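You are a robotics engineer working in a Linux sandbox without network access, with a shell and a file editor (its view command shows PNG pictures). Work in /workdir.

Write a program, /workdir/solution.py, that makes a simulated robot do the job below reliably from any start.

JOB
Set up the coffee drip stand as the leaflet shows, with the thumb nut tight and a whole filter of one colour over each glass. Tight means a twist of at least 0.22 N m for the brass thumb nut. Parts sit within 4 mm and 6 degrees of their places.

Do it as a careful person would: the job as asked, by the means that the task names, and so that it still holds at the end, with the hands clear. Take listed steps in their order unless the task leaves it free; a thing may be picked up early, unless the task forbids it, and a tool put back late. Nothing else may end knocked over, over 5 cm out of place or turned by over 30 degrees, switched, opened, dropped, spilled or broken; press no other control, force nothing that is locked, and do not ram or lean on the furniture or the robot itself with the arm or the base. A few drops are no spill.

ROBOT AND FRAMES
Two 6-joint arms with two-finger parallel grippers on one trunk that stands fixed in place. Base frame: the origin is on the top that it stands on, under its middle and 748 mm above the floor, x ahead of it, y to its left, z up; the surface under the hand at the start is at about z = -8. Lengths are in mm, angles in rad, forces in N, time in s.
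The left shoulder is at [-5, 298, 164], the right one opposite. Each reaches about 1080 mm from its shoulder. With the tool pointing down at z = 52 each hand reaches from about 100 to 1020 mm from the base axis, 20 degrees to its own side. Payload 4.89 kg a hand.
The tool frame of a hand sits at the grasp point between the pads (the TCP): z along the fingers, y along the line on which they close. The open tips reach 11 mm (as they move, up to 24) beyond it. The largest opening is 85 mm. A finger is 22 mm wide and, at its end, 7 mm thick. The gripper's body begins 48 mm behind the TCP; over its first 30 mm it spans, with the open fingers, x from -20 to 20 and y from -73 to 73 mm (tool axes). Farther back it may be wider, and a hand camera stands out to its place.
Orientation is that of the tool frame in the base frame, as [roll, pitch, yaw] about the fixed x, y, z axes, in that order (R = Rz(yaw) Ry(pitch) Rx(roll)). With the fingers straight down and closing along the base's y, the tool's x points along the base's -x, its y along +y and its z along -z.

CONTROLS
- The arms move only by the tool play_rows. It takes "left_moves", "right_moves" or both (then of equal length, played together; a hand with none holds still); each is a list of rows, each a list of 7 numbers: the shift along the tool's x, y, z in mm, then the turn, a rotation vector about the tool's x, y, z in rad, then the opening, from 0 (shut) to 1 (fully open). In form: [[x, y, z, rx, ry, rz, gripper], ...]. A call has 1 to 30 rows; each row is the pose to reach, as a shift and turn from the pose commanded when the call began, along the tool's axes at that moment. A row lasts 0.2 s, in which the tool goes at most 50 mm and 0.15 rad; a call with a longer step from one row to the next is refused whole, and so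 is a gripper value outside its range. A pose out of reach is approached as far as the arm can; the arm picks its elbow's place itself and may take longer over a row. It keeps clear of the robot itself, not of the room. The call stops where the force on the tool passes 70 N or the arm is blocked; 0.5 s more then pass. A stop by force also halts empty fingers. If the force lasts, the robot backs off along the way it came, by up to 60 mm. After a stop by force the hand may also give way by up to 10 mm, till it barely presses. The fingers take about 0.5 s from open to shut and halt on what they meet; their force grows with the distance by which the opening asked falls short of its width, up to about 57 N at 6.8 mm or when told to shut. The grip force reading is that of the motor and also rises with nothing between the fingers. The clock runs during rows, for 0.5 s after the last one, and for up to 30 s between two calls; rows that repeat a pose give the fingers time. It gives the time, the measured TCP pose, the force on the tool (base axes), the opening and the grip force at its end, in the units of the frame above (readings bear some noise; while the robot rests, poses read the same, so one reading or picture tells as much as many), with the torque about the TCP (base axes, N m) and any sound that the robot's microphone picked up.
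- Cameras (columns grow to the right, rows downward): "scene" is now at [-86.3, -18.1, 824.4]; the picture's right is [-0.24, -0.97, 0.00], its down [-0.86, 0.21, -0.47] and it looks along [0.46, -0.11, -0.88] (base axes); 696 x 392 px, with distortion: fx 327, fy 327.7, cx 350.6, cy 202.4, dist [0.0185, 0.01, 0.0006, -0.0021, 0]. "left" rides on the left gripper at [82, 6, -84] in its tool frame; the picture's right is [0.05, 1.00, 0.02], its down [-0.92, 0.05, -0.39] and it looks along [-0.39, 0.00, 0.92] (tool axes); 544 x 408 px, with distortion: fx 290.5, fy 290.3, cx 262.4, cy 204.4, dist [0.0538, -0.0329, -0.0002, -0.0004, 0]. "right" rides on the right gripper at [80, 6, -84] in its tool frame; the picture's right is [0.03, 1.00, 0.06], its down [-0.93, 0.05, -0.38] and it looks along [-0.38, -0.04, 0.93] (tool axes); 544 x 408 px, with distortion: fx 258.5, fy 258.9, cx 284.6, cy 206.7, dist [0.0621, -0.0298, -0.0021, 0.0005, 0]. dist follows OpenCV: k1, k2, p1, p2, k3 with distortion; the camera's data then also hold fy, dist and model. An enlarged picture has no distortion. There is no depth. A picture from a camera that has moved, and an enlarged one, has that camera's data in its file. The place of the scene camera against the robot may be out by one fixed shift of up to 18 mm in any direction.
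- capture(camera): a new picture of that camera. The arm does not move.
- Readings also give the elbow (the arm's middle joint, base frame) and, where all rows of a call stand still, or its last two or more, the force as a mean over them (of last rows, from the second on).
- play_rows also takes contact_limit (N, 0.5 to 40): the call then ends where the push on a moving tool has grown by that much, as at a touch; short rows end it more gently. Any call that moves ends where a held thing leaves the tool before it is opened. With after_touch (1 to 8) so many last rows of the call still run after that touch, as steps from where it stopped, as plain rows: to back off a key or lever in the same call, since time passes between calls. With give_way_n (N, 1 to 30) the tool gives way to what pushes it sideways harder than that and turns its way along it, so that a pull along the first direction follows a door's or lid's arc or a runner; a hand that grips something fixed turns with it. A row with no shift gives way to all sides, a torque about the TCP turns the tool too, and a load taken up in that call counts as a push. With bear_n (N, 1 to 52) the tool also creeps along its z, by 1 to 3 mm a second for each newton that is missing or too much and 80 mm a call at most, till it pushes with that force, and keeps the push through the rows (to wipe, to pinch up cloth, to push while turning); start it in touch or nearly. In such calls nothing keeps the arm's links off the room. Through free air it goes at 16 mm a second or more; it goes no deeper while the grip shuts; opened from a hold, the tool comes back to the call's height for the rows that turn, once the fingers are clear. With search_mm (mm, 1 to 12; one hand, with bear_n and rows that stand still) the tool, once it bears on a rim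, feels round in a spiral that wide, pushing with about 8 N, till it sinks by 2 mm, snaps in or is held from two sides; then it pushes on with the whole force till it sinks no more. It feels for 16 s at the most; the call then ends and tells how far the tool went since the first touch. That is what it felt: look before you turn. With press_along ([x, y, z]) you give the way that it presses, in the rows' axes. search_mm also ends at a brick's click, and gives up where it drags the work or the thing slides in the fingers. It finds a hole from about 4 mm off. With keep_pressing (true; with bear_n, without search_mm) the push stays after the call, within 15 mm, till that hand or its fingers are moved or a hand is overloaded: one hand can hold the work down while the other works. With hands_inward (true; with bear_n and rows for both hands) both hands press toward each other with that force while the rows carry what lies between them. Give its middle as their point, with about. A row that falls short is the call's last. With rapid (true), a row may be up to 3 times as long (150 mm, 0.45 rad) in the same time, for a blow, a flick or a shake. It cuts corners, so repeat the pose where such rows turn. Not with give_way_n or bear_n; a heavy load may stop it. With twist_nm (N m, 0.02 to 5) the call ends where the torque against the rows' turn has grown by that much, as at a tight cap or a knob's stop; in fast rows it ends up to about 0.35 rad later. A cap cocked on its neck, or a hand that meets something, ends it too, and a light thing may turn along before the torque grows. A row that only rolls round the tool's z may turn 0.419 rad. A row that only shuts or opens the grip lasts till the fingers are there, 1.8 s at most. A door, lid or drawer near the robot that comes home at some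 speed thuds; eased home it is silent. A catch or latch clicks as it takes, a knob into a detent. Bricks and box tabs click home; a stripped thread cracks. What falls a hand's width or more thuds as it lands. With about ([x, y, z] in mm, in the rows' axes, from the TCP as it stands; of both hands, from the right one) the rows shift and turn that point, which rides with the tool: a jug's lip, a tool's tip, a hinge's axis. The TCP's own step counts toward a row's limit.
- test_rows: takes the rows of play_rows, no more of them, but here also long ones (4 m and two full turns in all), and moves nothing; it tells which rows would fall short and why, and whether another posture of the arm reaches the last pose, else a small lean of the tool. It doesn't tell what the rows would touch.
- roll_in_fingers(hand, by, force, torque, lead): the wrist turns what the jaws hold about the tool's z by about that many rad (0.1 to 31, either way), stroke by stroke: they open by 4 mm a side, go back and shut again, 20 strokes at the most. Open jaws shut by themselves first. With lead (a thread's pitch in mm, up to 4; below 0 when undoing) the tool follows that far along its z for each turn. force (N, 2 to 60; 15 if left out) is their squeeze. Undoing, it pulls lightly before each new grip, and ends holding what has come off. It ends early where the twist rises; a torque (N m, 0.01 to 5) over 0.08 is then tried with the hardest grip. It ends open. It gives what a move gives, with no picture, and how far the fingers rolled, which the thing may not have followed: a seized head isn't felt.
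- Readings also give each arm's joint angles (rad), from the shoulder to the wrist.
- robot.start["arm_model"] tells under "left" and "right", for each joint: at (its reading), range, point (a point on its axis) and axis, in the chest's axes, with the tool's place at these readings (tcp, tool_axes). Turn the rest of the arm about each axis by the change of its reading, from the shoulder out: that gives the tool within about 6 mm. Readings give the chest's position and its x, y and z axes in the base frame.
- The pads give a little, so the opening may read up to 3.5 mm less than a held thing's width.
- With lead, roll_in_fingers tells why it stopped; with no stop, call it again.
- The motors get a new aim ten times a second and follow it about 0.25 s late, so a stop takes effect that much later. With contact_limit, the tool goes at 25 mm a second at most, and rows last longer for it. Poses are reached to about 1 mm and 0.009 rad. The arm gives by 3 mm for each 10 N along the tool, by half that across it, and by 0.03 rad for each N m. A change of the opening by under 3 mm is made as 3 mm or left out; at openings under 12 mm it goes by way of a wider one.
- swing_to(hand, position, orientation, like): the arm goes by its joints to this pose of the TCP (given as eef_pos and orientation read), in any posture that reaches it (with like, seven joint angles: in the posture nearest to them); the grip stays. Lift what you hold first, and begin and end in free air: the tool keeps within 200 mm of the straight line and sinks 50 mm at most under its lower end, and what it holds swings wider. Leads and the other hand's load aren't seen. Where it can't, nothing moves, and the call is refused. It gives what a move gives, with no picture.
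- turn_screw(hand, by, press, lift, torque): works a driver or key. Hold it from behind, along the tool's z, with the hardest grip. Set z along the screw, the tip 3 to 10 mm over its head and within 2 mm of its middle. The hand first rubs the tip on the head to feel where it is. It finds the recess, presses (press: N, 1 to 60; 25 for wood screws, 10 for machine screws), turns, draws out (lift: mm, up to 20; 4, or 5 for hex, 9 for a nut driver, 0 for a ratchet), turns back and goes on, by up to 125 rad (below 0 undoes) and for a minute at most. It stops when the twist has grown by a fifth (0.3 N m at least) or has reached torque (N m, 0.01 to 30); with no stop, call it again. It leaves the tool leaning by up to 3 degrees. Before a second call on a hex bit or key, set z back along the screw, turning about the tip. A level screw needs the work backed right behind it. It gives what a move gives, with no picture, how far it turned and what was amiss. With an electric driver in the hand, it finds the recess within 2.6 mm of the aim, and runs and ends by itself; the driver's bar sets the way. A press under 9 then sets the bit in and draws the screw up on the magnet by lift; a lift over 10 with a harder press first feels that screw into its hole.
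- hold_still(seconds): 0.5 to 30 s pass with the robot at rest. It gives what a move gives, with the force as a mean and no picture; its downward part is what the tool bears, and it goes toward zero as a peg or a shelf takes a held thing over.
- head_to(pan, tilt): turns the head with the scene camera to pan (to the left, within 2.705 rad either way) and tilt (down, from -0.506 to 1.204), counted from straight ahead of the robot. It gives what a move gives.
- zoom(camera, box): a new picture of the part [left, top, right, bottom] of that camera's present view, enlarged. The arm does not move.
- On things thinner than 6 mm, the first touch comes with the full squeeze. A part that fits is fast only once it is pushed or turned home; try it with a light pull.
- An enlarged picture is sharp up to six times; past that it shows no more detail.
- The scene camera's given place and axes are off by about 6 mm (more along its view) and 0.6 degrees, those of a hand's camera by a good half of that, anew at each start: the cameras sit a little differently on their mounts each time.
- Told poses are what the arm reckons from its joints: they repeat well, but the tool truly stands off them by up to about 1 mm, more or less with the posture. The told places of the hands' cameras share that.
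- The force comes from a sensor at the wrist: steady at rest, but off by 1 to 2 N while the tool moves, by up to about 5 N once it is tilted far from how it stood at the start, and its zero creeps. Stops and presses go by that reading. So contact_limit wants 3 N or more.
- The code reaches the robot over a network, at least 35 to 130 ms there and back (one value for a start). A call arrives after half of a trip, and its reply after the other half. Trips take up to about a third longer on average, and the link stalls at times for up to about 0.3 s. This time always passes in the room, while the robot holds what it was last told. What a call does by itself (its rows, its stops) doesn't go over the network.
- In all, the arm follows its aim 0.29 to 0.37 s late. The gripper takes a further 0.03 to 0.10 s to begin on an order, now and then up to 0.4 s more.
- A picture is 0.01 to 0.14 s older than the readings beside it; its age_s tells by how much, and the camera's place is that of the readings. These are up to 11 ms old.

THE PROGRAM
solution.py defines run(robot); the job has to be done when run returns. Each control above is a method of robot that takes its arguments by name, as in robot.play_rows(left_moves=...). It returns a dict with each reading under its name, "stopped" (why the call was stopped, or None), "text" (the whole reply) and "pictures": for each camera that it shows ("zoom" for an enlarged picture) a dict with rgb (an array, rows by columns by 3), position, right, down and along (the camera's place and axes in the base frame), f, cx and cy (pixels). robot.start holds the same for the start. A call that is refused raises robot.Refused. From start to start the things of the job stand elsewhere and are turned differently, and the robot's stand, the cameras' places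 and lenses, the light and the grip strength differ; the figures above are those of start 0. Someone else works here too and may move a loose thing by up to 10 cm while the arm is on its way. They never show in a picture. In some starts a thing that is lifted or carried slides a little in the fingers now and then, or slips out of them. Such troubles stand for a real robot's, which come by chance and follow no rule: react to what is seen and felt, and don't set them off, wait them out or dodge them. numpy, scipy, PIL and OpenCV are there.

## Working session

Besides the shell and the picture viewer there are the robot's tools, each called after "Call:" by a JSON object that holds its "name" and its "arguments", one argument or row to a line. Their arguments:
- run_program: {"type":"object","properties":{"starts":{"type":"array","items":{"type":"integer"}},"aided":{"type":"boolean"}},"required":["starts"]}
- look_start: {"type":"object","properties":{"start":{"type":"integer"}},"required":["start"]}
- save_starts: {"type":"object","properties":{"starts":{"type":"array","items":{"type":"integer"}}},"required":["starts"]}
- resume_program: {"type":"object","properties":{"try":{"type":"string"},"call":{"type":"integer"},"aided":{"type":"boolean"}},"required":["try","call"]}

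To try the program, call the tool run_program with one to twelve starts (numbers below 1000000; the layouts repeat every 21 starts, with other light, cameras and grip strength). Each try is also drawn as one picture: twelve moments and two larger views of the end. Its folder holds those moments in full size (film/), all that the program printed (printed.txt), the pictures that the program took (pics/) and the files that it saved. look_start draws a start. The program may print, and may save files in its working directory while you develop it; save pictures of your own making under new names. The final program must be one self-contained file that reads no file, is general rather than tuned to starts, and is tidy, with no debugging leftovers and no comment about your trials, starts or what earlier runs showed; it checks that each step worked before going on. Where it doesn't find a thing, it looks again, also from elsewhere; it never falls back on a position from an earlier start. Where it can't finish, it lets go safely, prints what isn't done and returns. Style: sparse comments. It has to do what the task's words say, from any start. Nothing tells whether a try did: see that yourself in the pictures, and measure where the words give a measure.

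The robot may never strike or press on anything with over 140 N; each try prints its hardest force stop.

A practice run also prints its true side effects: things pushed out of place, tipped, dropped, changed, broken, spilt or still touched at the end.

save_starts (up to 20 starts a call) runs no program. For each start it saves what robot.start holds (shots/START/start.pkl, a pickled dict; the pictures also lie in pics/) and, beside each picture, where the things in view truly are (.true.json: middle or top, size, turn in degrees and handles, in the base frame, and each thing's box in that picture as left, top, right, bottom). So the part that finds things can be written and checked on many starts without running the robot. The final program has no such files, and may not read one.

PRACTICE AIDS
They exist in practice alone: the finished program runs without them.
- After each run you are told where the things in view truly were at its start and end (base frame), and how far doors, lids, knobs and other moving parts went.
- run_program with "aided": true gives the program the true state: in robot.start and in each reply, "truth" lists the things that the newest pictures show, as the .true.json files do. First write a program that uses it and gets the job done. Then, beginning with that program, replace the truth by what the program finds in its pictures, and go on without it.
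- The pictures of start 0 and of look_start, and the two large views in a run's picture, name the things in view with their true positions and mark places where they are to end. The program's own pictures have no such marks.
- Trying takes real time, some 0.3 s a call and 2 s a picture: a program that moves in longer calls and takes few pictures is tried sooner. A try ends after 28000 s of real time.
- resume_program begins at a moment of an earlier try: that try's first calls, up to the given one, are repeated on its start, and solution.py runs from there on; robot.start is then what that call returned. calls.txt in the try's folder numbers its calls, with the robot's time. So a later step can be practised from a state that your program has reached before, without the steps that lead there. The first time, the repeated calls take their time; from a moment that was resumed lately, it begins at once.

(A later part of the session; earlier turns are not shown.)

```bash
cd /workdir; cat dev/aided_job.py dev/rec.py
```

```text
def upright(place, heading=0.0, lean=0.0):
    return shift(*place) @ spin(heading) @ DOWN @ pitch(-lean)

def grasp_frame(part, heading, lean):
    grip = GRIPS[part.kind]
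    pivot = grip.height * part.scale + 11 + 8 * (abs(np.sin(lean)) + abs(np.cos(lean)) - 1)
    return upright((0, 0, pivot), heading, lean) @ shift(0, 0, 11 - tip_reach(grip.width * part.scale))

def viewpoint(arm, target, distance, heading, lean):
    spot = arm.camera.mount[:3, 3] + distance * np.array([-0.2, 0, 0.98])
    return upright(target, heading, lean) @ shift(*-spot)

class Job:
    def __init__(self, robot):
        self.robot = robot
        self.arms = [Arm(robot, s) for s in ("left", "right")]
        self.scene = Camera(robot, 'scene', camera_frame(robot.start['pictures']['scene']))
        self.fixed = [Thing('trunk', pose=np.eye(4))] + [Thing('foot', pose=shift(*a.foot[:2], 0)) for a in self.arms]
        self.base, self.leaflet = Thing('base', 'wooden'), Thing('leaflet')
        self.parts = [Thing('glass', 'clear'), Thing('glass', 'clear'), Thing('bridge', 'wooden'), Thing('nut', 'brass')]
        self.parts += [Thing(k, c) for k in ('saucer', 'chamber', 'press', 'lid') for c in ('green', 'red')]
        self.active = None
    def things(self, arm, *but):
        return self.arms[1 - self.arms.index(arm)].limbs() + [t for t in self.fixed + [self.base, self.leaflet] + self.parts if t.pose is not None and t not in but and all(t is not a.load for a in self.arms)]
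    def name(self, t):
        return {'base':'phin stand base','bridge':'filter bridge','nut':'brass thumb nut','leaflet':'drip stand leaflet'}.get(t.kind, f'{t.colour} phin {t.kind}')
    def sync(self):
        R = self.robot; s = R.truth['phin stand base']['size'][0] / 260
        for t in [self.base, self.leaflet] + self.parts[2:]:
            q = R.truth.get(self.name(t))
            if not q: continue
            if t.kind == 'leaflet':
                t.pose = shift(*q['centre'][:2], q['foot_top_z'][0]) @ spin(np.radians(q['yaw'] + 90)) @ shift(-96, 0, 0)
            else:
                t.scale = s; t.pose = shift(*q['centre']) @ spin(np.radians(q['yaw'])) @ shift(0, 0, -t.height / 2); t.q = q
        for q in R.glasses:
            g = min(self.parts[:2], key=lambda g: 45 if g.pose is None else norm(g.middle - q['centre']))
            g.scale = s; g.pose = shift(*q['centre']) @ shift(0, 0, -g.height / 2); g.q = q
    def park(self, arm):
        arm.travel(arm.from_polar([arm.sign * 1.25, 520, 340, 0, 0, -0.3*arm.sign]), self.things(arm))
    def use(self, arm):
        if self.active not in (None, arm): self.park(self.active)
        self.active = arm
    def survey(self):
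        self.robot.tag = 'survey'
        for arm in self.arms:
            if arm.pose[2, 3] < 335: arm.line(shift(0, 0, 340 - arm.pose[2, 3]) @ arm.aim, 45)
        order = sorted(self.arms, key=lambda a: a.sign * a.pose[1, 3])
        if order[1].sign * order[1].pose[1, 3] < 700: self.park(order[1])
        for arm in order:
            self.use(arm)
            for x, y, hd in ((170, 30, -1.4), (400, 110, 0), (400, 370, 0), (400, 630, 0)):
                arm.travel(upright((x, arm.sign * y, 400), hd * arm.sign, -0.22), self.things(arm))
                arm.look(box=(0, 0, .66, .66)); self.sync(); arm.look(box=(.34, 0, 1, .66)); self.sync()
        self.use(None)
        self.robot.head_to(pan=0.0, tilt=1.0)
        for box in ((.2, .15, .6, .75), (.4, .15, .8, .75)):
            self.scene.view(np.eye(4), box=box); self.sync()
    def go_view(self, arm, target, distance, lean, twist=None, opening=None):
        poses = np.array([viewpoint(arm, target, distance + d, h, lean + l) for d in (0, 60) for l in (0, -.2, .2, .45) for h in circle(24)])
        cost = np.repeat([0, 1, 1, 2, 2, 3, 3, 4], 24).astype(float)
        margin, tw, _ = arm.posture(poses)
        if twist is None: twist = 0.5 * arm.posture(arm.aim[None])[1][0]
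        cost += abs(tw - twist)
        cost[(margin < 5) | (arm.clearance(poses, self.things(arm), WIDEST) < 25)] = np.inf
        if not np.isfinite(cost.min()): raise Trouble('no view')
        self.use(arm)
        arm.travel(poses[cost.argmin()], self.things(arm), opening)
    def calibrate(self, arm):
        self.robot.tag = 'calib'
        for d, lean, tw in ((380, -0.2, -2.6), (270, 0.25, -1.4), (330, -0.65, 0), (240, -0.2, 0.3), (380, 0.2, 1.5), (260, -0.2, 2.6)):
            self.go_view(arm, self.base.middle - (0, 0, 25), d, lean, tw)
            arm.look(apply(self.base.pose, self.base.hull())); self.sync()
    def plan(self, part):
        width = GRIPS[part.kind].width * part.scale
        heads = (0, np.pi) if part.kind == 'bridge' else circle(24)
        opts = [(h, l) for l in (0, .1, -.1, .2, -.2, .33, -.33, .46, -.46, .6, -.6) for h in heads]
        grasps = np.array([part.pose @ grasp_frame(part, h, l) for h, l in opts])
        leans = abs(np.array(opts)[:, 1])
        hovers = shift(0, 0, 20) @ grasps @ shift(0, 0, -45)
        out = []
        for arm in self.arms:
            m1, tw, _ = arm.posture(grasps); m2 = arm.posture(hovers)[0]
            ok = np.flatnonzero(np.minimum(m1, m2) > 0)
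            if not len(ok): continue
            for spare in (14, 8):
                gaps = np.min([arm.clearance(p[ok], self.things(arm, part), width + spare) for p in (grasps, (grasps + hovers) / 2, hovers)], 0)
                far = norm(part.middle[:2] - arm.foot[:2])
                sc = np.minimum(gaps, 6) + 0.1 * np.minimum(gaps, 20) - 8 * leans[ok] - 0.4 * abs(tw[ok]) - (spare < 10) * 1.5 - far / 120 + (arm is self.active) * 0.7 + np.minimum(np.minimum(m1, m2)[ok], 10) / 10 - 3 * (leans[ok] > GRIPS[part.kind].lean)
                k = sc.argmax(); out.append((sc[k], arm, grasps[ok[k]], hovers[ok[k]], width + spare, gaps[k], opts[ok[k]]))
        return max(out, key=lambda o: o[0])
    def around(self, t, extra):
        return t.middle + (t.radius + extra) * np.vstack([np.eye(3)[:2], -np.eye(3)[:2]])
    def pick(self, part):
        self.robot.tag = f'pick {part}'
        arm = self.plan(part)[1]
        self.go_view(arm, part.middle, 270, -0.1, None, WIDEST)
        arm.look(box=(0, 0, 1, 1)); self.sync()
        arm.look(np.vstack([apply(part.pose, part.hull()), self.around(part, 15)])); self.sync()
        for _ in range(3):
            sc, arm, grasp, hover, op, gap, o = self.plan(part); was = part.middle
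            self.use(arm)
            arm.travel(hover, self.things(arm), op)
            arm.look(np.vstack([apply(part.pose, part.hull()), self.around(part, 8)])); self.sync()
            if norm(part.middle - was) < 2: break
            print('  MOVED', part, was, part.middle, self.robot.n)
        stop = arm.line(grasp, 5, contact_limit=6)
        arm.look(np.vstack([apply(part.pose, part.hull()), self.around(part, 8)])); self.sync()
        if norm(part.middle - was) > 2: print('  MOVED late', part, was, part.middle, self.robot.n)
        if stop: print('  early touch', part, (arm.pose - grasp)[:3, 3].round(1))
        w = GRIPS[part.kind].width * part.scale
        arm.open_to(w - 4.5)
        print(f'{self.robot.n} {part} {arm.side} lean {o[1]} clr {gap:.0f} w {w:.1f} gap {arm.gap} sq {arm.squeeze} tilt {part.q["tilt"]}', end=' ')
        hold = inverse(arm.pose) @ part.pose; hold[1, 3] = 0
        if arm.squeeze < 6 or abs(arm.gap - w) > 3.5:
            arm.open_to(op); arm.line(hover); raise Trouble('missed')
        arm.load, arm.hold = part, hold
        stop = arm.play(paced(np.concatenate([straight(arm.aim, shift(0, 0, 14) @ arm.aim), straight(shift(0, 0, 14) @ arm.aim, hover)]), 14))
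        if stop: raise Trouble(stop)
        return arm
    def place(self, arm, part, side):
        self.robot.tag = f'place {part}'
        s = part.scale; seat = SEATS[part.kind]
        def seatpose(): return self.base.pose @ shift(side * SPAN * s, 0, seat.height * s)
        heads = np.array((0, np.pi) if part.kind == 'bridge' else circle(24))
        best = None
        for off in ([(0, 65), (0, -65)] if part.kind == 'bridge' else [(-50, 0), (-25, 0)]):
            ends = np.array([seatpose() @ spin(h) @ inverse(arm.hold) for h in heads])
            up = {'glass': 110}.get(part.kind, seat.depth * s + 40)
            looks = np.array([shift(*(off[0] * unit(e[:2, 0]) + off[1] * unit(e[:2, 1])), up) @ e for e in ends])
            m, tw, _ = arm.posture(ends); m = np.minimum(m, arm.posture(looks)[0])
            obst = [t for t in self.things(arm) if not (part.kind == 'press' and t.kind == 'chamber' and t.colour == part.colour)]
            g1 = arm.clearance(ends, obst, arm.gap + 9)
            g2 = arm.clearance(looks, self.things(arm), arm.gap, apply(arm.hold, part.hull()))
            sc = np.minimum(g1, 15) + np.minimum(g2, 20) - abs(tw - arm.posture(arm.aim[None])[1][0]) - 100 * (m < 0) + abs(off[0]) / 8
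            k = sc.argmax()
            if best is None or sc[k] > best[0]: best = sc[k], heads[k], looks[k], g1[k], g2[k]
        _, h, look, g1, g2 = best
        arm.travel(look, self.things(arm))
        part.pose = arm.pose @ arm.hold; exp = part.middle
        arm.look(np.vstack([apply(part.pose, part.hull()), apply(seatpose(), part.hull() * (1.4, 1.4, 1))])); self.sync()
        d = part.middle - exp
        print(f'| clr {g1:.0f} {g2:.0f} inhand {d.round(1)} tilt {part.q["tilt"]} gap {arm.gap}', end=' ')
        if norm(d) > 2: arm.hold = inverse(arm.pose) @ shift(*d) @ arm.pose @ arm.hold
        if arm.squeeze < 6: raise Trouble('lost')
        end = seatpose() @ spin(h) @ inverse(arm.hold)
        above = shift(0, 0, seat.depth * s + 6) @ end
        over = shift(0, 0, look[2, 3] - end[2, 3] - 10) @ end
        stop = arm.play(paced(np.concatenate([straight(arm.aim, over), straight(over, above)]), 22))
        if stop: raise Trouble(stop)
        e0 = (arm.pose - above)[:2, 3]; arm.play([above]); err = np.r_[e0, (arm.pose - above)[:2, 3]]
        stop = arm.line(shift(0, 0, 8.5 if part.kind == 'press' else -5) @ end, 3, contact_limit=4)
        print(f'err {err.round(1)} touch {arm.pose[2, 3] - end[2, 3]:.1f}', end=' ')
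        arm.open_to(arm.gap + (3.5 if part.kind == 'press' else 9)); arm.load = None
        part.pose = seatpose()
        arm.play(paced(np.concatenate([straight(arm.aim, over), straight(over, shift(0, 0, 25) @ look)]), 25))
        arm.look(apply(seatpose(), part.hull() * (1.4, 1.4, 1))); self.sync()
        print('=>', (part.pose - seatpose())[:3, 3].round(1), part.q['tilt'])
    def screw(self, arm, nut):
        self.robot.tag = 'screw'
        s = nut.scale; w = 30 * s
        def at(tw):
            p = nut.pose @ grasp_frame(nut, 0, 0) @ shift(0,0,1.5)
            return p @ spin(arm.posture(p[None])[1][0] - tw)
        arm.travel(shift(0, 0, 30) @ at(2.7), self.things(arm, nut), w + 12)
        arm.line(at(2.7), 10)
        for i in range(10):
            arm.open_to(w - 3.5)
            a = arm.aim; t0 = arm.posture(a[None])[1][0]
            rows = [[0, 0, 0, 0, 0, 5.4 * k / 16, arm.opening / 85] for k in range(1, 17)]
            rep = self.robot.play_rows(**{arm.side + '_moves': rows}, bear_n=4, twist_nm=0.15); arm.read(rep); arm.aim = arm.pose
            t1 = arm.posture(arm.pose[None])[1][0]
            print('  stroke', round(t0 - t1, 2), arm.pose[:3, 3].round(1), arm.force, arm.torque[2], nut.q['centre'], nut.q['yaw'], self.base.q['yaw'], (rep['stopped'] or '')[:60])
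            if rep['stopped'] and t1 > -1: break
            arm.open_to(w + 9)
            n = int(np.ceil((2.7 - t1) / .41))
            rep2 = self.robot.play_rows(**{arm.side + '_moves': [[0, 0, 0, 0, 0, -(2.7 - t1) * k / n, arm.opening / 85] for k in range(1, n + 1)]}); arm.read(rep2); arm.aim = arm.pose
            arm.line(at(2.7))
            if rep['stopped']: break
        arm.open_to(0)
        for i in range(5):
            stop = arm.play([arm.aim @ spin(0.04 * k) for k in (0,0,0,1, 2, 3, 4, 4, 4)], bear_n=15)
            arm.look(self.around(nut, 25)); self.sync()
            print('  tight', arm.force, arm.torque[2], nut.q['yaw'], self.base.q['yaw'], stop)
            if abs(arm.torque[2]) > 0.4: break
        arm.open_to(w + 12); arm.line(shift(0, 0, 50) @ arm.aim)

def run(robot):
    j = Job(robot); j.sync(); j.survey()
    print([str(p) for p in j.parts if p.pose is None])
    for arm in j.arms:
        try: j.calibrate(arm)
        except Trouble as e: print('TROUBLE',e)
    for part, side in zip(j.parts, (1, -1, 0, 0) + (1, -1) * 4):
        for attempt in range(3):
            try:
                arm = j.pick(part); j.place(arm, part, side)
                if part.kind == 'nut': j.screw(arm, part)
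                break
            except Trouble as e:
                print('\n  TROUBLE', robot.n, part, e)
                arm = j.active; arm.look(box=(0, 0, 1, 1))
                if arm.load and arm.squeeze > 6: return
                if arm.load: part.pose = arm.pose @ arm.hold
                arm.load = None; j.sync(); arm.line(shift(0, 0, 60) @ arm.aim); arm.look(box=(0, 0, 1, 1)); j.sync(); print('  now', part.q['centre'], part.q['tilt'])
    j.use(None)


import pickle as _pk, sys as _sys, time as _time
class Recorder:
    """dev only: logs all calls and replies"""
    def __init__(s, robot):
        s._r=robot; s.start=robot.start; s.Refused=robot.Refused; s.n=0; s.truth={}; s.t0=_time.time(); s.tag=''; s.t=0
        s.f=open('log.txt','w'); s._note(robot.start); s._dump('start',{},robot.start,[])
    def _note(s,rep):
        gl=[t for t in rep.get('truth') or [] if t['name']=='tasting glass']
        for t in rep.get('truth') or []:
            if t['name']!='tasting glass': s.truth[t['name']]=t
        s.glasses=gl
    def _dump(s,name,kw,rep,stack):
        rep=dict(rep); rep['pictures']={c:{k:v for k,v in p.items() if k!='rgb'} for c,p in rep.get('pictures',{}).items()}
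        with open('calls.pkl','ab') as f: _pk.dump(dict(n=s.n,name=name,kw=kw,rep=rep,stack=stack,tag=s.tag),f)
    def __getattr__(s,name):
        def call(**kw):
            f=_sys._getframe(1); stack=[]
            while f and f.f_code.co_name!='run': stack.append(f.f_code.co_name); f=f.f_back
            rep=getattr(s._r,name)(**kw); s.n+=1; s._note(rep); s._dump(name,kw,rep,stack); s.t=rep.get('t',s.t)
            h=kw.get('hand') or ('left' if 'left_moves' in kw else 'right' if 'right_moves' in kw else None)
            line=f"{s.n} t={s.t} real={_time.time()-s.t0:.0f} {name} {'<'.join(stack[:4])} [{s.tag}] { {k:(len(v) if 'moves' in k else v) for k,v in kw.items()} }"
            if h and h+'_eef_pos' in rep: line+=f" {rep[h+'_eef_pos']} gap {rep[h+'_finger_gap']} sq {rep[h+'_finger_force']} F{rep[h+'_force']} T{rep[h+'_wrist_torque']}"
            ex={k:v for k,v in rep.items() if not k.startswith(('left_','right_','chest','head','left joints','right joints','stopped in')) and k not in('text','truth','pictures','t','taken') and v}
            print(line,ex or '',file=s.f,flush=True)
            return rep
        return call
_run=run
def run(robot):
    import contextlib, traceback
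    with open('out.txt','w',buffering=1) as f, contextlib.redirect_stdout(f):
        try: _run(Recorder(robot))
        except Exception: traceback.print_exc(file=f); print('CRASH',file=_sys.stderr)
```

```bash
cd /workdir; for s in 2 5 8 13 15 16 18 19; do echo "== $s"; cut -c1-230 runs/012_start$s/out.txt | grep -v "^  stroke" ; done
```

```text
== 2
[]
67 clear glass left lean 0 clr 28 w 57.7 gap 57.3 sq 37.3 tilt 0 | clr 18 72 inhand [1.4 0.  0.2] tilt 0 gap 57.3 err [ 0.1 -0.   0.  -0. ] touch -0.5 => [ 1.5 -0.1  0.1] 0
85 clear glass left lean 0 clr 40 w 57.7 gap 57.7 sq 46.4 tilt 0 | clr 29 58 inhand [-0.9 -0.8  0.2] tilt 0 gap 57.7 err [-0.1  0.1 -0.1  0.1] touch -0.3 => [-0.5 -0.9  0.1] 0
102 wooden bridge left lean 0 clr 35 w 45.5 gap 44.5 sq 27.2 tilt 0 | clr 13 54 inhand [ 0.2 -0.4  0.2] tilt 0 gap 44.5 err [-0.   0.2  0.1  0.3] touch 11.9 => [0.  0.  0.4] 0
119 brass nut left lean 0 clr 100 w 30.3 gap 30.4 sq 45.5 tilt 0 | clr 15 51 inhand [ 0.3 -0.6  0.3] tilt 0 gap 30.4 err [-0.2 -0.  -0.1 -0. ] touch -0.2 => [0.  0.  0.7] 0
  tight [-3.3  2.5 14.2] 0.01 47.0 169.0 None
  tight [-3.7  3.2 16.7] 0.03 38.0 169.0 None
  tight [-6.6  3.  14.7] 0.02 29.0 169.0 None
  tight [-7.3  3.2 14.7] 0.03 19.0 169.0 None
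  tight [-7.   2.5 15.4] 0.05 10.0 169.0 None
167 green saucer right lean 0 clr 31 w 59.3 gap 59.3 sq 36.7 tilt 0 | clr 6 25 inhand [0.4 0.1 0.2] tilt 0 gap 59.3 err [-1.5 -0.  -1.6 -0. ] touch -1.3 => [-0.5 -0.1  0.3] 0
  MOVED late red saucer [372. 340.  10.] [372. 340.  13.] 184
185 red saucer left lean 0 clr 41 w 59.3 gap 59.7 sq 47.6 tilt 0 | clr 4 40 inhand [-0.1 -0.8 -0.6] tilt 0 gap 58.5 err [-0.  -0.1 -0.  -0.1] touch 0.2 => [-0.5  0.1  0.3] 0
203 green chamber right lean -0.1 clr 35 w 51.6 gap 50.7 sq 36.9 tilt 0 | clr 22 40 inhand [ 0.2 -0.5  0.1] tilt 0 gap 50.7 err [-1.7  0.2 -1.6  0.3] touch -3.2 => [ 0.5 -1.1  0. ] 0
220 red chamber right lean -0.2 clr 28 w 51.6 gap 51.5 sq 37.0 tilt 0 | clr 21 40 inhand [-0.3 -0.2 -0.5] tilt 0 gap 51.5 err [-0.7  0.5 -0.7  0.5] touch -1.3 => [-2.5  1.1  0. ] 0
237 green press right lean 0 clr 48 w 13.1 gap 13.3 sq 34.4 tilt 0 | clr 24 40 inhand [ 0.2  0.7 -0.4] tilt 0 gap 13.3 err [-0.5 -0.1 -0.5 -0. ] touch 8.1 => [-0.5 -0.1 -0.8] 0
255 red press left lean 0 clr 25 w 13.1 gap 12.5 sq 35.8 tilt 0 | clr 24 40 inhand [-0.  -0.6 -3.5] tilt 0 gap 12.5 err [1.5 0.5 1.5 0.5] touch 8.8 => [-1.5 -0.9 -0.8] 0
273 green lid right lean 0 clr 24 w 14.2 gap 14.0 sq 29.9 tilt 0 | clr 10 40 inhand [-0.  -0.5  0.1] tilt 0 gap 14.0 err [ 0.4 -0.1  0.3 -0.1] touch -2.4 => [ 3.5 -1.1 -0.3] 0
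291 red lid left lean 0 clr 45 w 14.2 gap 14.0 sq 32.0 tilt 0 | clr 8 40 inhand [-0.6 -1.  -0.8] tilt 0 gap 14.0 err [-0.1 -0.2 -0.1 -0.2] touch -0.4 => [-0.5 -0.9 -0.3] 0
== 5
[]
67 clear glass left lean 0 clr 28 w 57.9 gap 56.4 sq 16.9 tilt 0 | clr 28 78 inhand [ 0.7 -0.3 -0. ] tilt 0 gap 56.4 err [-0.3  0.1 -0.3  0.1] touch -0.5 => [ 0.  -0.8 -0.8] 0
85 clear glass right lean 0 clr 48 w 57.9 gap 58.4 sq 24.3 tilt 13 | clr 18 72 inhand [-2.   0.7 -0.1] tilt 13 gap 58.4 err [-0.5 -0.2 -0.6 -0.3] touch 3.7 => [ 0.  -0.2  3.2] 11
104 wooden bridge left lean 0 clr 40 w 45.7 gap 44.8 sq 16.9 tilt 0 | clr 14 55 inhand [-0.3 -0.2  0. ] tilt 0 gap 44.8 err [-1.2 -0.3 -1.4 -0.3] touch 11.8 => [0.  0.  0.2] 0
121 brass nut left lean 0 clr 22 w 30.5 gap 29.2 sq 16.6 tilt 0 | clr 16 51 inhand [-0.1 -0.1 -0.9] tilt 0 gap 28.4 err [-0.5 -0.1 -0.4 -0.1] touch 1.1 => [0.  0.  0.4] 0
  tight [-3.1  1.  13.5] 0.31 -56.0 -90.0 None
  tight [-3.4 -0.1 13. ] 0.52 -63.0 -90.0 None
190 green saucer right lean 0 clr 20 w 59.5 gap 60.0 sq 23.0 tilt 0 | clr 9 41 inhand [-0.2 -0.2 -0.4] tilt 0 gap 60.0 err [0.4 0.  0.6 0. ] touch -0.1 => [1.  0.2 0.1] 0
208 red saucer left lean -0.1 clr 25 w 59.5 gap 60.0 sq 22.7 tilt 0 | clr 6 41 inhand [ 0.   0.7 -0.5] tilt 0 gap 60.0 err [ 1.1 -0.1  1.   0.1] touch 0.2 => [ 1.  -0.2  0.1] 0
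226 green chamber right lean -0.2 clr 23 w 51.8 gap 51.2 sq 19.0 tilt 0 | clr 20 36 inhand [-0.6 -0.3 -0.3] tilt 0 gap 51.2 err [-1.  -0.2 -1.  -0.2] touch 0.0 => [-1.  -0.8 -0.3] 0
244 red chamber left lean 0 clr 25 w 51.8 gap 51.2 sq 18.9 tilt 0 | clr 21 40 inhand [-0.  -0.   0.1] tilt 0 gap 51.2 err [-0.9  0.2 -0.9  0.3] touch -0.3 => [-1.   0.8 -0.3] 0
262 green press right lean 0 clr 39 w 13.2 gap 12.8 sq 18.0 tilt 0 | clr 25 41 inhand [-0.  -0.3 -0. ] tilt 0 gap 12.8 err [0.6 0.1 0.5 0.1] touch 9.5 => [ 0.   0.2 -0.1] 0
280 red press left lean 0 clr 24 w 13.2 gap 13.2 sq 21.4 tilt 0 | clr 24 41 inhand [ 0.5 -0.6 -0.1] tilt 0 gap 13.2 err [0.2 0.1 0.3 0.1] touch 8.3 => [ 1.  -0.2 -0.1] 0
297 green lid left lean -0.2 clr 32 w 14.2 gap 14.0 sq 16.7 tilt 0 | clr 10 40 inhand [ 0.1  0.4 -0.5] tilt 0 gap 14.0 err [0.4 0.5 0.3 0.5] touch 0.0 => [0.  0.2 0.2] 0
  MOVED late red lid [ 266. -257.   13.] [ 269. -342.   13.] 314
315 red lid right lean 0 clr 17 w 14.2 gap 10.4 sq 0.0 tilt 0 
  TROUBLE 317 red lid missed
  now [269.0, -342.0, 13.0] 0
328 red lid right lean -0.2 clr 34 w 14.2 gap 14.0 sq 23.5 tilt 0 | clr 10 40 inhand [ 0.2  1.1 -1.1] tilt 0 gap 14.0 err [-0.5  0.4 -0.5  0.4] touch 0.6 => [0.  0.8 0.2] 0
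== 8
[]
66 clear glass right lean 0 clr 20 w 53.7 gap 54.0 sq 36.8 tilt 0 | clr 16 72 inhand [-0.2  0.7  1.1] tilt 0 gap 54.0 err [ 0.4 -0.4  0.5 -0.4] touch -0.7 => [ 0.5  0.6 -0.7] 0
83 clear glass right lean 0 clr 69 w 53.7 gap 54.0 sq 36.7 tilt 0 | clr 16 72 inhand [-0.4 -0.6  0.5] tilt 0 gap 53.6 err [-0.4  0.6 -0.4  0.6] touch -0.6 => [ 0.5 -0.6 -0.7] 0
100 wooden bridge right lean 0 clr 38 w 42.4 gap 41.8 sq 28.6 tilt 0 
  TROUBLE 101 wooden bridge stopped in row 6 (right hand): the held thing left the tool; the commanded pose is now the measured one
  now [249.0, -195.0, -3.0] 0
112 wooden bridge right lean 0 clr 39 w 42.4 gap 41.8 sq 27.4 tilt 0 | clr 12 54 inhand [-0.5 -0.   0. ] tilt 0 gap 41.8 err [-0.1 -0.5 -0.3 -0.4] touch 0.3 => [ 0.  -1.  -0.1] 0
130 brass nut left lean 0 clr 13 w 28.3 gap 26.3 sq 21.5 tilt 0 | clr 16 52 inhand [ 0.4 -0.4  0.1] tilt 2 gap 26.3 err [-0.4  0.1 -0.3  0.2] touch -0.4 => [ 0.   0.  -0.3] 0
  tight [-1.7  4.  13.8] 0.59 164.0 -103.0 None
194 green saucer left lean 0 clr 34 w 55.2 gap 55.1 sq 36.0 tilt 2 | clr 5 40 inhand [-1.  -0.1  0.6] tilt 1 gap 55.1 err [-0.   0.4 -0.   0.4] touch -0.9 => [-0.5 -0.4  0.4] 0
213 red saucer right lean -0.1 clr 41 w 55.2 gap 55.1 sq 35.6 tilt 2 | clr 6 40 inhand [-0.9  0.1  0.1] tilt 2 gap 55.1 err [-0.4 -0.1 -0.3  0. ] touch 0.0 => [-0.5  0.4  0.4] 0
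231 green chamber left lean 0 clr 38 w 48.1 gap 47.5 sq 33.9 tilt 0 | clr 21 40 inhand [-0.7 -0.7  0.4] tilt 0 gap 47.5 err [-0.6 -0.3 -0.6 -0.3] touch -0.6 => [-0.5 -0.4 -0.2] 0
248 red chamber left lean 0 clr 63 w 48.1 gap 47.5 sq 29.3 tilt 0 | clr 20 40 inhand [ 0.3 -0.9  0.4] tilt 0 gap 47.2 err [-0.5  0.4 -0.5  0.4] touch -0.3 => [-0.5 -0.6 -0.2] 0
265 green press left lean 0 clr 45 w 12.2 gap 11.5 sq 37.7 tilt 0 | clr 22 41 inhand [-0.1  0.4 -0.1] tilt 0 gap 11.5 err [-0.2  0.  -0.2 -0.1] touch 8.8 => [-0.5 -0.4  0.2] 0
284 red press right lean 0 clr 65 w 12.2 gap 11.9 sq 32.7 tilt 0 | clr 22 41 inhand [-0.3 -0.3 -0.3] tilt 0 gap 11.9 err [-0.9  0.3 -0.7  0.4] touch 7.4 => [-0.5  0.4  0.2] 0
302 green lid left lean 0 clr 100 w 13.2 gap 13.0 sq 30.2 tilt 0 | clr 9 41 inhand [-0.3 -0.3 -1.2] tilt 0 gap 12.2 err [0.2 0.1 0.1 0.3] touch 0.9 => [-0.5  0.6 -0.3] 0
321 red lid right lean -0.33 clr 28 w 13.2 gap 12.2 sq 31.7 tilt 3 | clr 10 41 inhand [-0.2 -0.5  0.3] tilt 3 gap 12.2 err [-0.4  0.8 -0.4  0.8] touch -0.0 => [-0.5  1.4 -0.3] 0
== 13
[]
68 clear glass left lean 0 clr 30 w 58.8 gap 54.5 sq 0.1 tilt 81 
  TROUBLE 70 clear glass missed
  now [284.0, 673.0, 29.0] 81
81 clear glass left lean 0 clr 30 w 58.8 gap 54.5 sq 0.2 tilt 81 
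  TROUBLE 83 clear glass missed
  now [284.0, 673.0, 29.0] 81
94 clear glass left lean 0 clr 30 w 58.8 gap 54.5 sq 0.1 tilt 81 
  TROUBLE 96 clear glass missed
  now [284.0, 673.0, 29.0] 81
108 clear glass right lean 0 clr 25 w 58.8 gap 57.7 sq 25.6 tilt 0 | clr 17 72 inhand [ 0.3 -0.7  0.1] tilt 0 gap 57.7 err [ 0.4 -0.7  0.4 -0.8] touch -0.9 => [ 0.4 -1.4 -0.6] 0
127 wooden bridge left lean -0.33 clr 35 w 46.4 gap 45.2 sq 32.2 tilt 0 | clr 13 54 inhand [-0.4 -0.1 -0.1] tilt 2 gap 45.2 err [0.1 0.6 0.2 0.6] touch 1.1 => [ 0.   0.  -0.5] 0
144 brass nut left lean 0 clr 7 w 30.9 gap 29.6 sq 31.8 tilt 0 | clr 16 51 inhand [-0.1  0.6 -0.3] tilt 0 gap 29.6 err [-0.   0.5 -0.   0.5] touch -0.4 => [ 0.   0.  -0.7] 0
  tight [-4.   0.7 13.7] 0.74 -42.0 -99.0 None
206 green saucer left lean 0 clr 57 w 60.4 gap 60.9 sq 44.0 tilt 1 | clr 6 41 inhand [-0.6 -0.7  0.5] tilt 1 gap 60.9 err [-1.   0.1 -0.9  0.1] touch -1.2 => [-0.4  0.4 -0.8] 0
223 red saucer left lean -0.46 clr 35 w 60.4 gap 60.9 sq 43.6 tilt 0 | clr 6 33 inhand [-0.5 -0.6 -0.2] tilt 1 gap 60.9 err [-0.4  0.3 -0.6  0.2] touch -0.7 => [ 0.4 -0.4 -0.8] 0
241 green chamber right lean 0 clr 28 w 52.6 gap 51.9 sq 36.1 tilt 0 | clr 24 36 inhand [-0.3 -0.6 -0.1] tilt 0 gap 51.9 err [ 0.8 -0.2  0.7 -0.2] touch -0.8 => [ 0.6 -0.6 -0.6] 0
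260 red chamber left lean -0.1 clr 22 w 52.6 gap 51.9 sq 30.7 tilt 0 | clr 23 41 inhand [ 0.8 -0.3  1. ] tilt 0 gap 51.9 err [-0.2  0.  -0.2 -0.1] touch -1.1 => [ 0.4 -0.4 -0.6] 0
278 green press right lean 0 clr 100 w 13.4 gap 13.3 sq 38.2 tilt 0 | clr 25 41 inhand [ 1.  -0.6  0.3] tilt 0 gap 13.3 err [ 1.  -0.5  1.1 -0.4] touch 8.6 => [-0.4 -1.6 -0.5] 0
297 red press left lean 0 clr 100 w 13.4 gap 9.9 sq 5.2 tilt 123 
  TROUBLE 299 red press missed
  now [459.0, 547.0, 7.0] 123
310 red press left lean 0 clr 100 w 13.4 gap 11.9 sq 29.2 tilt 123 
  TROUBLE 311 red press stopped in row 3 (left hand): the held thing left the tool; the commanded pose is now the measured one
  now [455.0, 548.0, 7.0] 123
322 red press left lean 0 clr 100 w 13.4 gap 6.1 sq 13.5 tilt 123 
  TROUBLE 324 red press missed
  now [451.0, 556.0, 7.0] 123
336 green lid right lean 0 clr 37 w 14.4 gap 14.5 sq 32.2 tilt 0 | clr 8 41 inhand [ 0.  -0.5 -0.5] tilt 0 gap 14.5 err [ 1.2 -0.5  1.2 -0.3] touch -0.4 => [ 1.6 -0.6 -0.6] 0
355 red lid left lean -0.33 clr 39 w 14.4 gap 13.9 sq 29.7 tilt 2 | clr 11 41 inhand [-0.1 -0.5  0.4] tilt 2 gap 13.9 err [ 0.2 -0.3  0.2 -0.3] touch -0.9 => [ 0.4 -1.4 -0.6] 0
== 15
Traceback (most recent call last):
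  File "solution.py", line 683, in run
    try: _run(Recorder(robot))
         ~~~~^^^^^^^^^^^^^^^^^
  File "solution.py", line 633, in run
    j = Job(robot); j.sync(); j.survey()
                              ~~~~~~~~^^
  File "solution.py", line 497, in survey
    arm.travel(upright((x, arm.sign * y, 400), hd * arm.sign, -0.22), self.things(arm))
    ~~~~~~~~~~^^^^^^^^^^^^^^^^^^^^^^^^^^^^^^^^^^^^^^^^^^^^^^^^^^^^^^^^^^^^^^^^^^^^^^^^^
  File "solution.py", line 439, in travel
    raise Trouble(f"the {self.side} arm stopped on its way: {stop}")
<run_path>.Trouble: the right arm stopped on its way: stopped in row 7 (right hand): the arm was blocked (upper arm on something outside); the commanded pose is now the measured one
== 16
[]
  MOVED clear glass [308. 301.  35.] [280. 344.  35.] 65
70 clear glass left lean 0 clr 19 w 52.6 gap 52.4 sq 17.4 tilt 0 | clr 26 48 inhand [ 0.2  0.3 -0.4] tilt 0 gap 52.4 err [-0.6 -0.  -0.7  0.1] touch -0.2 => [-0.4  0.   0. ] 0
89 clear glass right lean 0 clr 75 w 52.6 gap 52.4 sq 17.8 tilt 0 | clr 17 72 inhand [-0.3 -0.6  0.1] tilt 0 gap 51.6 err [ 1.1 -0.7  1.1 -0.7] touch -0.1 => [ 0.4 -1.   0. ] 0
107 wooden bridge right lean 0 clr 39 w 41.5 gap 40.8 sq 17.6 tilt 0 | clr 12 55 inhand [-0.8  0.  -0.5] tilt 0 gap 40.8 err [0.2 0.4 0.1 0.5] touch 10.9 => [ 0.   0.  -0.2] 0
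125 brass nut left lean -0.46 clr 8 w 27.7 gap 27.6 sq 20.0 tilt 0 | clr 14 52 inhand [ 0.5  1.3 -0.3] tilt 0 gap 27.6 err [-1.2  0.2 -1.2  0.3] touch 1.1 => [0.  0.  1.1] 0
  tight [-4.5  4.  16.2] 0.45 98.0 12.0 None
194 green saucer right lean 0 clr 26 w 54.1 gap 50.0 sq 0.0 tilt 15 
  TROUBLE 196 green saucer missed
  now [335.0, -288.0, 13.0] 11
207 green saucer right lean 0 clr 38 w 54.1 gap 50.0 sq 0.2 tilt 11 
  TROUBLE 209 green saucer missed
  now [334.0, -305.0, 9.0] 0
220 green saucer right lean 0 clr 47 w 54.1 gap 54.0 sq 21.6 tilt 0 | clr 5 40 inhand [0.  0.2 0.1] tilt 0 gap 53.6 err [-0.6  0.4 -0.1  0.3] touch -0.1 => [-0.4  0.  -0.5] 0
238 red saucer left lean 0 clr 22 w 54.1 gap 54.0 sq 22.1 tilt 0 | clr 4 34 inhand [ 0.4  0.1 -0.5] tilt 0 gap 54.0 err [0.1 0.9 0.1 0.9] touch 0.4 => [ 1.4  1.  -0.5] 0
257 green chamber right lean 0 clr 24 w 47.1 gap 46.8 sq 16.2 tilt 0 | clr 21 40 inhand [-0.   0.8 -0.1] tilt 0 gap 46.8 err [-1.   0.5 -1.1  0.5] touch -0.0 => [-0.4  1.   0.4] 0
275 red chamber left lean -0.2 clr 33 w 47.1 gap 46.4 sq 19.8 tilt 0 | clr 20 40 inhand [ 1.1  0.1 -0.5] tilt 0 gap 46.4 err [ 0.3 -0.2  0.2 -0.2] touch 0.6 => [ 0.4 -0.  -0.6] 0
294 green press right lean 0 clr 75 w 12.0 gap 12.0 sq 26.5 tilt 0 | clr 23 40 inhand [ 0.1 -0.5  0.1] tilt 0 gap 12.0 err [ 0.1 -0.2  0.2 -0.1] touch 8.9 => [-0.4 -1.  -0.1] 0
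312 red press left lean 0 clr 61 w 12.0 gap 12.0 sq 27.0 tilt 0 | clr 23 41 inhand [0.2 1.1 0.1] tilt 0 gap 12.0 err [-0.4  0.7 -0.5  0.7] touch 9.1 => [ 0.4  1.  -0.1] 0
331 green lid right lean -0.33 clr 41 w 12.9 gap 12.8 sq 20.1 tilt 0 | clr 8 40 inhand [-0.6 -0.7 -0.1] tilt 0 gap 12.8 err [0.2 0.5 0.2 0.6] touch -0.2 => [ 0.6  0.  -0.1] 0
349 red lid left lean 0 clr 31 w 12.9 gap 12.4 sq 20.5 tilt 0 | clr 11 41 inhand [ 0.2  0.2 -0.2] tilt 0 gap 12.4 err [0.4 0.2 0.2 0. ] touch -0.3 => [ 0.4  1.  -0.1] 0
== 18
[]
67 clear glass left lean 0 clr 24 w 57.4 gap 56.7 sq 20.5 tilt 0 | clr 18 72 inhand [-0.6  0.7  0.6] tilt 0 gap 56.7 err [-0.5  0.3 -0.4  0.3] touch -0.9 => [-0.9  0.3 -0.9] 0
85 clear glass right lean 0 clr 22 w 57.4 gap 57.7 sq 25.5 tilt 0 | clr 18 38 inhand [ 0.3 -0.4 -0. ] tilt 0 gap 57.7 err [-0.2  0.4 -0.3  0.3] touch -1.0 => [-0.1  0.7 -0.9] 0
102 wooden bridge right lean 0 clr 53 w 45.3 gap 44.4 sq 20.3 tilt 0 | clr 14 55 inhand [ 0.2 -0.4  0.6] tilt 0 gap 44.4 err [0.4 0.3 0.2 0.3] touch 11.3 => [ 0.   0.  -0.4] 0
  MOVED late brass nut [368. 705.   5.] [321. 657.   4.] 120
121 brass nut left lean 0 clr 66 w 30.2 gap 25.5 sq 0.0 tilt 0 
  TROUBLE 123 brass nut missed
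  now [321.0, 657.0, 4.0] 0
134 brass nut left lean 0 clr 24 w 30.2 gap 29.0 sq 17.3 tilt 0 | clr 16 51 inhand [-0.4  0.5 -0.3] tilt 0 gap 29.0 err [0.3 0.5 0.1 0.4] touch -1.1 => [ 0.   0.  -1.1] 0
  tight [-5.6  1.3 19.1] 0.12 75.0 -85.0 None
  tight [-0.1  1.1 10.4] 0.67 67.0 -85.0 None
196 green saucer left lean 0 clr 88 w 59.1 gap 59.5 sq 25.3 tilt 4 | clr 6 40 inhand [-0.5 -0.1  1.4] tilt 0 gap 59.5 err [-0.2 -0.4 -0.2 -0.4] touch 3.5 => [ 2.1  0.3 -0.5] 0
213 red saucer left lean -0.33 clr 23 w 59.1 gap 59.1 sq 25.4 tilt 8 | clr 9 30 inhand [-0.5 -0.3  1. ] tilt 5 gap 59.1 err [-0.4 -0.2 -0.4 -0.3] touch 1.8 => [-1.1  0.7 -0.5] 0
231 green chamber right lean 0 clr 31 w 51.4 gap 50.8 sq 20.7 tilt 0 | clr 20 40 inhand [ 0.6  0.3 -0.5] tilt 0 gap 50.8 err [ 1.4 -0.1  1.3 -0.1] touch -0.2 => [ 2.1  0.3 -0.6] 0
250 red chamber left lean 0 clr 48 w 51.4 gap 50.8 sq 24.6 tilt 0 | clr 21 40 inhand [-0.5 -0.1 -0.6] tilt 0 gap 50.8 err [-0.4  0.4 -0.3  0.3] touch -0.1 => [-0.1  0.7 -0.6] 0
268 green press right lean 0 clr 75 w 13.1 gap 12.2 sq 18.6 tilt 0 | clr 26 41 inhand [-0.1 -0.4 -0.7] tilt 0 gap 12.2 err [-0.4 -0.4 -0.5 -0.3] touch 9.4 => [ 0.1 -0.7 -0.5] 0
287 red press left lean 0 clr 24 w 13.1 gap 12.9 sq 26.0 tilt 0 | clr 24 41 inhand [ 0.  -0.3  0.6] tilt 0 gap 12.9 err [0.1 0.5 0.1 0.5] touch 8.1 => [-0.1 -1.3 -0.5] 0
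305 green lid right lean 0 clr 41 w 14.1 gap 13.6 sq 21.8 tilt 0 | clr 10 41 inhand [-0.6 -0.3 -0.4] tilt 0 gap 13.6 err [-0.4 -0.1 -0.5 -0.1] touch -0.1 => [ 0.1 -0.7 -0.9] 0
324 red lid left lean -0.1 clr 21 w 14.1 gap 14.0 sq 26.6 tilt 0 | clr 10 41 inhand [-0.5 -0.5 -0.1] tilt 0 gap 14.0 err [-1.8 -1.1 -1.8 -1.1] touch 0.1 => [-1.1 -1.3 -0.9] 0
== 19
[]
66 clear glass left lean 0 clr 43 w 56.6 gap 56.8 sq 28.7 tilt 0 | clr 16 72 inhand [-0.3  0.6 -0.6] tilt 0 gap 56.8 err [-0.2 -0.8 -0.2 -0.7] touch 0.0 => [-0.1 -0.3 -0.1] 0
85 clear glass right lean 0 clr 50 w 56.6 gap 57.2 sq 35.9 tilt 0 | clr 16 72 inhand [-0.2  0.   0.3] tilt 0 gap 57.2 err [-2.5  0.8 -2.6  0.8] touch 5.8 => [ 2.1 -0.7  2.9] 8
103 wooden bridge right lean 0 clr 24 w 44.7 gap 43.5 sq 20.6 tilt 0 | clr 13 54 inhand [-0.6  0.2 -3.8] tilt 0 gap 43.5 err [ 0.2 -0.2  0.1 -0.1] touch 11.7 => [0.  1.  0.4] 0
122 brass nut left lean 0 clr 59 w 29.8 gap 27.6 sq 13.1 tilt 8 | clr 15 51 inhand [ 0.5 -0.2  2.1] tilt 1 gap 27.6 err [2.5 0.5 2.5 0.5] touch 3.2 => [ 9.   0.  -2.9] 63
  tight [-2.4 -0.4 14.1] 0.08 86.0 -14.0 None
  tight [-2.3 -0.1 14.6] 0.08 86.0 -14.0 None
  tight [-2.2 -0.1 16.7] 0.08 86.0 -14.0 None
  tight [-2.3  3.  15.4] 0.08 86.0 -14.0 None
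  tight [-2.1 -0.2 14.8] 0.08 86.0 -14.0 None
206 green saucer right lean 0 clr 35 w 58.1 gap 68.0 sq 73.3 tilt 12 
  TROUBLE 208 green saucer missed
  now [357.0, -430.0, 12.0] 11
219 green saucer right lean 0 clr 34 w 58.1 gap 67.6 sq 72.4 tilt 11 
  TROUBLE 221 green saucer missed
  now [355.0, -433.0, 12.0] 11
232 green saucer right lean 0 clr 31 w 58.1 gap 67.6 sq 72.7 tilt 10 
  TROUBLE 234 green saucer missed
  now [354.0, -437.0, 11.0] 10
245 red saucer right lean 0 clr 24 w 58.1 gap 58.3 sq 29.4 tilt 0 | clr 4 31 inhand [ 0.2  0.  -0.1] tilt 0 gap 58.3 err [-0.1  0.1 -0.2  0.1] touch -1.8 => [1.1 0.3 0.5] 0
263 green chamber left lean 0 clr 36 w 50.6 gap 50.0 sq 24.4 tilt 0 | clr 28 52 inhand [-0.6  0.4  0.2] tilt 0 gap 50.0 err [-0.6  0.2 -0.6  0.1] touch -8.1 => [  1.9   1.7 -36.4] 8
282 red chamber right lean 0 clr 29 w 50.6 gap 50.7 sq 28.1 tilt 0 | clr 20 40 inhand [-0.2 -0.4  0.4] tilt 0 gap 50.7 err [ 0.5 -0.4  0.4 -0.4] touch -3.4 => [-2.9 -0.7 -5.4] 6
299 green press right lean 0 clr 64 w 12.9 gap 12.7 sq 23.8 tilt 0 | clr 32 76 inhand [-0.2  0.1 -0.8] tilt 0 gap 12.7 err [ 0.7 -0.7  0.6 -0.6] touch 8.7 => [ -0.1  -0.3 -35.1] 4
317 red press left lean 0 clr 52 w 12.9 gap 12.7 sq 29.7 tilt 0 | clr 28 46 inhand [-0.7  0.6 -0.1] tilt 0 gap 12.7 err [-3.8  0.  -3.8  0. ] touch 7.5 => [-5.9  0.3 -6.1] 6
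336 green lid right lean -0.33 clr 21 w 13.9 gap 13.1 sq 22.3 tilt 0 | clr 45 75 inhand [-0.4 -0.6  1. ] tilt 0 gap 13.1 err [0.3 0.1 0.3 0.2] touch -5.1 => [  0.9   3.7 -35.1] 4
354 red lid left lean 0 clr 100 w 13.9 gap 13.7 sq 27.1 tilt 0 | clr 13 46 inhand [0.  0.8 0.4] tilt 0 gap 13.7 err [-2.2  0.1 -2.   0.2] touch 1.4 => [-4.9  0.3 -1.1] 18
```

```bash
cd /workdir; cut -c1-400 runs/012_start15/log.txt; ls runs/012_start15 runs/012_start15/film runs/012_start15/pics
```

```text
1 t=1.3 real=1 play_rows play<line<survey [survey] {'left_moves': 3} [202.0, 801.7, 340.3] gap 85.1 sq 0.1 F[-0.6, -0.1, -0.6] T[0.02, -0.09, 0.0] 
2 t=2.6 real=2 play_rows play<line<survey [survey] {'right_moves': 3} [472.9, 38.1, 339.6] gap 85.1 sq 0.0 F[-0.2, 0.0, -0.2] T[-0.01, -0.02, -0.01] 
3 t=5.8 real=4 play_rows play<travel<survey [survey] {'right_moves': 12} [169.6, -30.6, 400.2] gap 85.1 sq 0.0 F[-0.4, -1.2, -0.4] T[0.16, -0.08, 0.03] 
4 t=5.8 real=5 zoom view<look<survey [survey] {'camera': 'right', 'box': [0, 0, 359, 269]} 
5 t=5.8 real=5 zoom view<look<survey [survey] {'camera': 'right', 'box': [184, 0, 544, 269]} 
6 t=9.1 real=7 play_rows play<travel<survey [survey] {'right_moves': 12} [400.5, -110.1, 400.1] gap 85.1 sq 0.0 F[-0.6, 1.1, 0.7] T[-0.15, -0.11, 0.04] 
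7 t=9.1 real=8 zoom view<look<survey [survey] {'camera': 'right', 'box': [0, 0, 359, 269]} 
8 t=9.1 real=8 zoom view<look<survey [survey] {'camera': 'right', 'box': [184, 0, 544, 269]} 
9 t=11.5 real=10 play_rows play<travel<survey [survey] {'right_moves': 7} [400.0, -370.1, 399.7] gap 85.1 sq 0.1 F[-0.4, 1.1, 0.6] T[-0.15, -0.07, 0.03] 
10 t=11.5 real=11 zoom view<look<survey [survey] {'camera': 'right', 'box': [0, 0, 359, 269]} 
11 t=11.5 real=11 zoom view<look<survey [survey] {'camera': 'right', 'box': [184, 0, 544, 269]} 
12 t=13.8 real=14 play_rows play<travel<survey [survey] {'right_moves': 7} [409.2, -598.8, 400.6] gap 85.1 sq 0.1 F[-0.5, 0.7, 0.5] T[-0.1, -0.1, 0.01] {'stopped': 'stopped in row 7 (right hand): the arm was blocked (upper arm on something outside); the commanded pose is now the measured one', 'hardest press of base, trunk or arm so far': '78 N', 'stops so far': 1}
runs/012_start15:
calls.pkl
calls.txt
film
film.png
log.txt
out.txt
pics
printed.txt
solution.py

runs/012_start15/film:
00_0s.png
01_0s.png
02_6s.png
03_6s.png
04_6s.png
05_6s.png
06_11s.png
07_11s.png
08_11s.png
09_11s.png
10_14s.png
11_14s.png

runs/012_start15/pics:
000_left.json
000_left.png
000_right.json
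000_right.png
000_scene.json
000_scene.png
005_zoom.json
005_zoom.png
006_zoom.json
006_zoom.png
008_zoom.json
008_zoom.png
009_zoom.json
009_zoom.png
012_zoom.json
012_zoom.png
013_zoom.json
013_zoom.png
```

View /workdir/runs/012_start15/film.png

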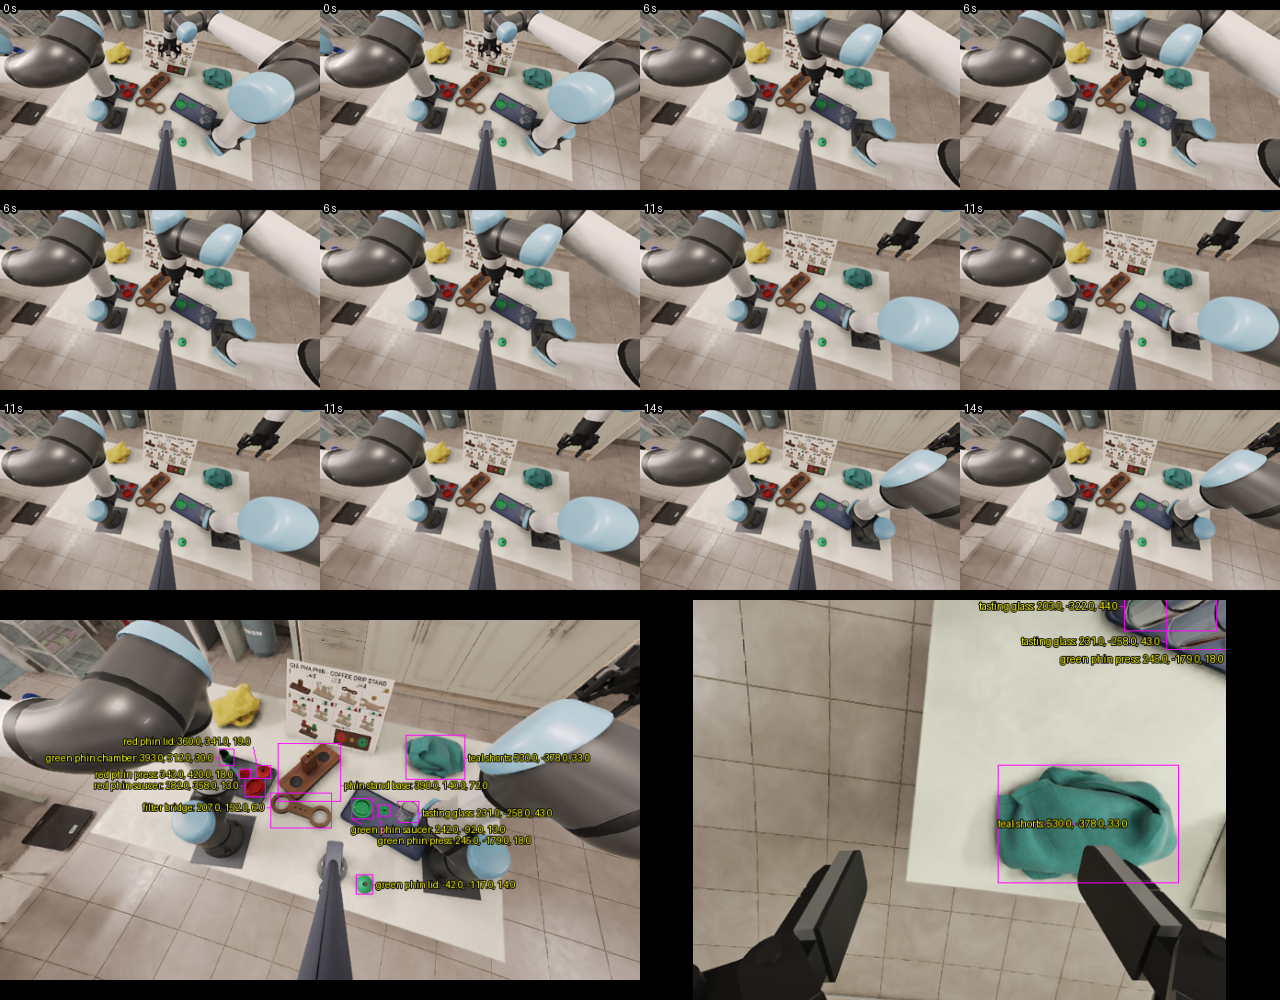

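```bash
cd /workdir; cat runs/012_start15/printed.txt | cut -c1-600; python3 -c "
import pickle
f=open('runs/012_start15/calls.pkl','rb')
c=pickle.load(f)
print(c['rep']['arm_model']['right'])
print(c['rep']['chest position'])
while True:
    try: c=pickle.load(f)
    except EOFError: break
    if 'right_joint angles' in c['rep']: print(c['n'], c['rep']['right_joint angles'], c['rep']['right_elbow'])
"; cat runs/012_start15/calls.txt | cut -c1-150
```

```text
CRASH
{'at': [0.61802, 0.27437, 0.0, 1.45124, 1.72473, 1.57045, 0.61767], 'range': [[-2.96706, 2.96706], [-1.65806, 1.95477], [0.0, 0.0], [0.03491, 2.86234], [-1.15192, 4.76475], [-2.96706, 2.96706], [-3.05433, 3.05433]], 'point': [[60.0, -420.0, 0.0], [-20.0, -307.5, 0.0], [-20.0, -307.5, 0.0], [149.8, -347.6, 409.1], [465.5, -123.2, 348.7], [391.9, -19.7, 348.7], [473.3, 38.3, 248.6]], 'axis': [[0.0, 0.0, 1.0], [-0.5794, 0.815, 0.0], [0.0, 0.0, 0.0], [-0.5794, 0.815, 0.0], [0.5794, -0.815, 0.0], [-0.815, -0.5794, 0.0008], [-0.0009, -0.0001, -1.0]], 'slides': [False, False, False, False, False, False, False], 'tcp': [473.1, 38.3, 106.6], 'tool_axes': [[-1.0, -0.0003, 0.0009], [-0.0003, 1.0, -0.0001], [-0.0009, -0.0001, -1.0]]}
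[-0.0, -0.1, 164.0]
1 [0.618, 0.274, 0.0, 1.45, 1.724, 1.571, 0.618] [150.1, -348.0, 572.9]
2 [0.618, 0.262, 0.0, 1.292, 1.553, 1.571, 0.618] [145.9, -350.9, 575.0]
3 [1.011, -0.11, 0.0, 1.499, 1.185, 1.653, -0.384] [28.9, -456.0, 587.1]
6 [0.398, -0.002, 0.0, 1.398, 1.192, 1.489, 0.393] [57.0, -413.9, 588.8]
9 [-0.22, -0.26, 0.0, 1.62, 1.147, 1.616, -0.213] [-44.8, -388.9, 575.1]
12 [-0.735, -0.155, 0.0, 1.548, 1.227, 1.705, -0.721] [16.1, -371.2, 583.9]
1 1.3 s play_rows
2 2.6 s play_rows
3 5.8 s play_rows
4 5.9 s zoom
5 6.0 s zoom
6 9.1 s play_rows
7 9.2 s zoom
8 9.3 s zoom
9 11.5 s play_rows
10 11.6 s zoom
11 11.7 s zoom
12 13.8 s play_rows
```

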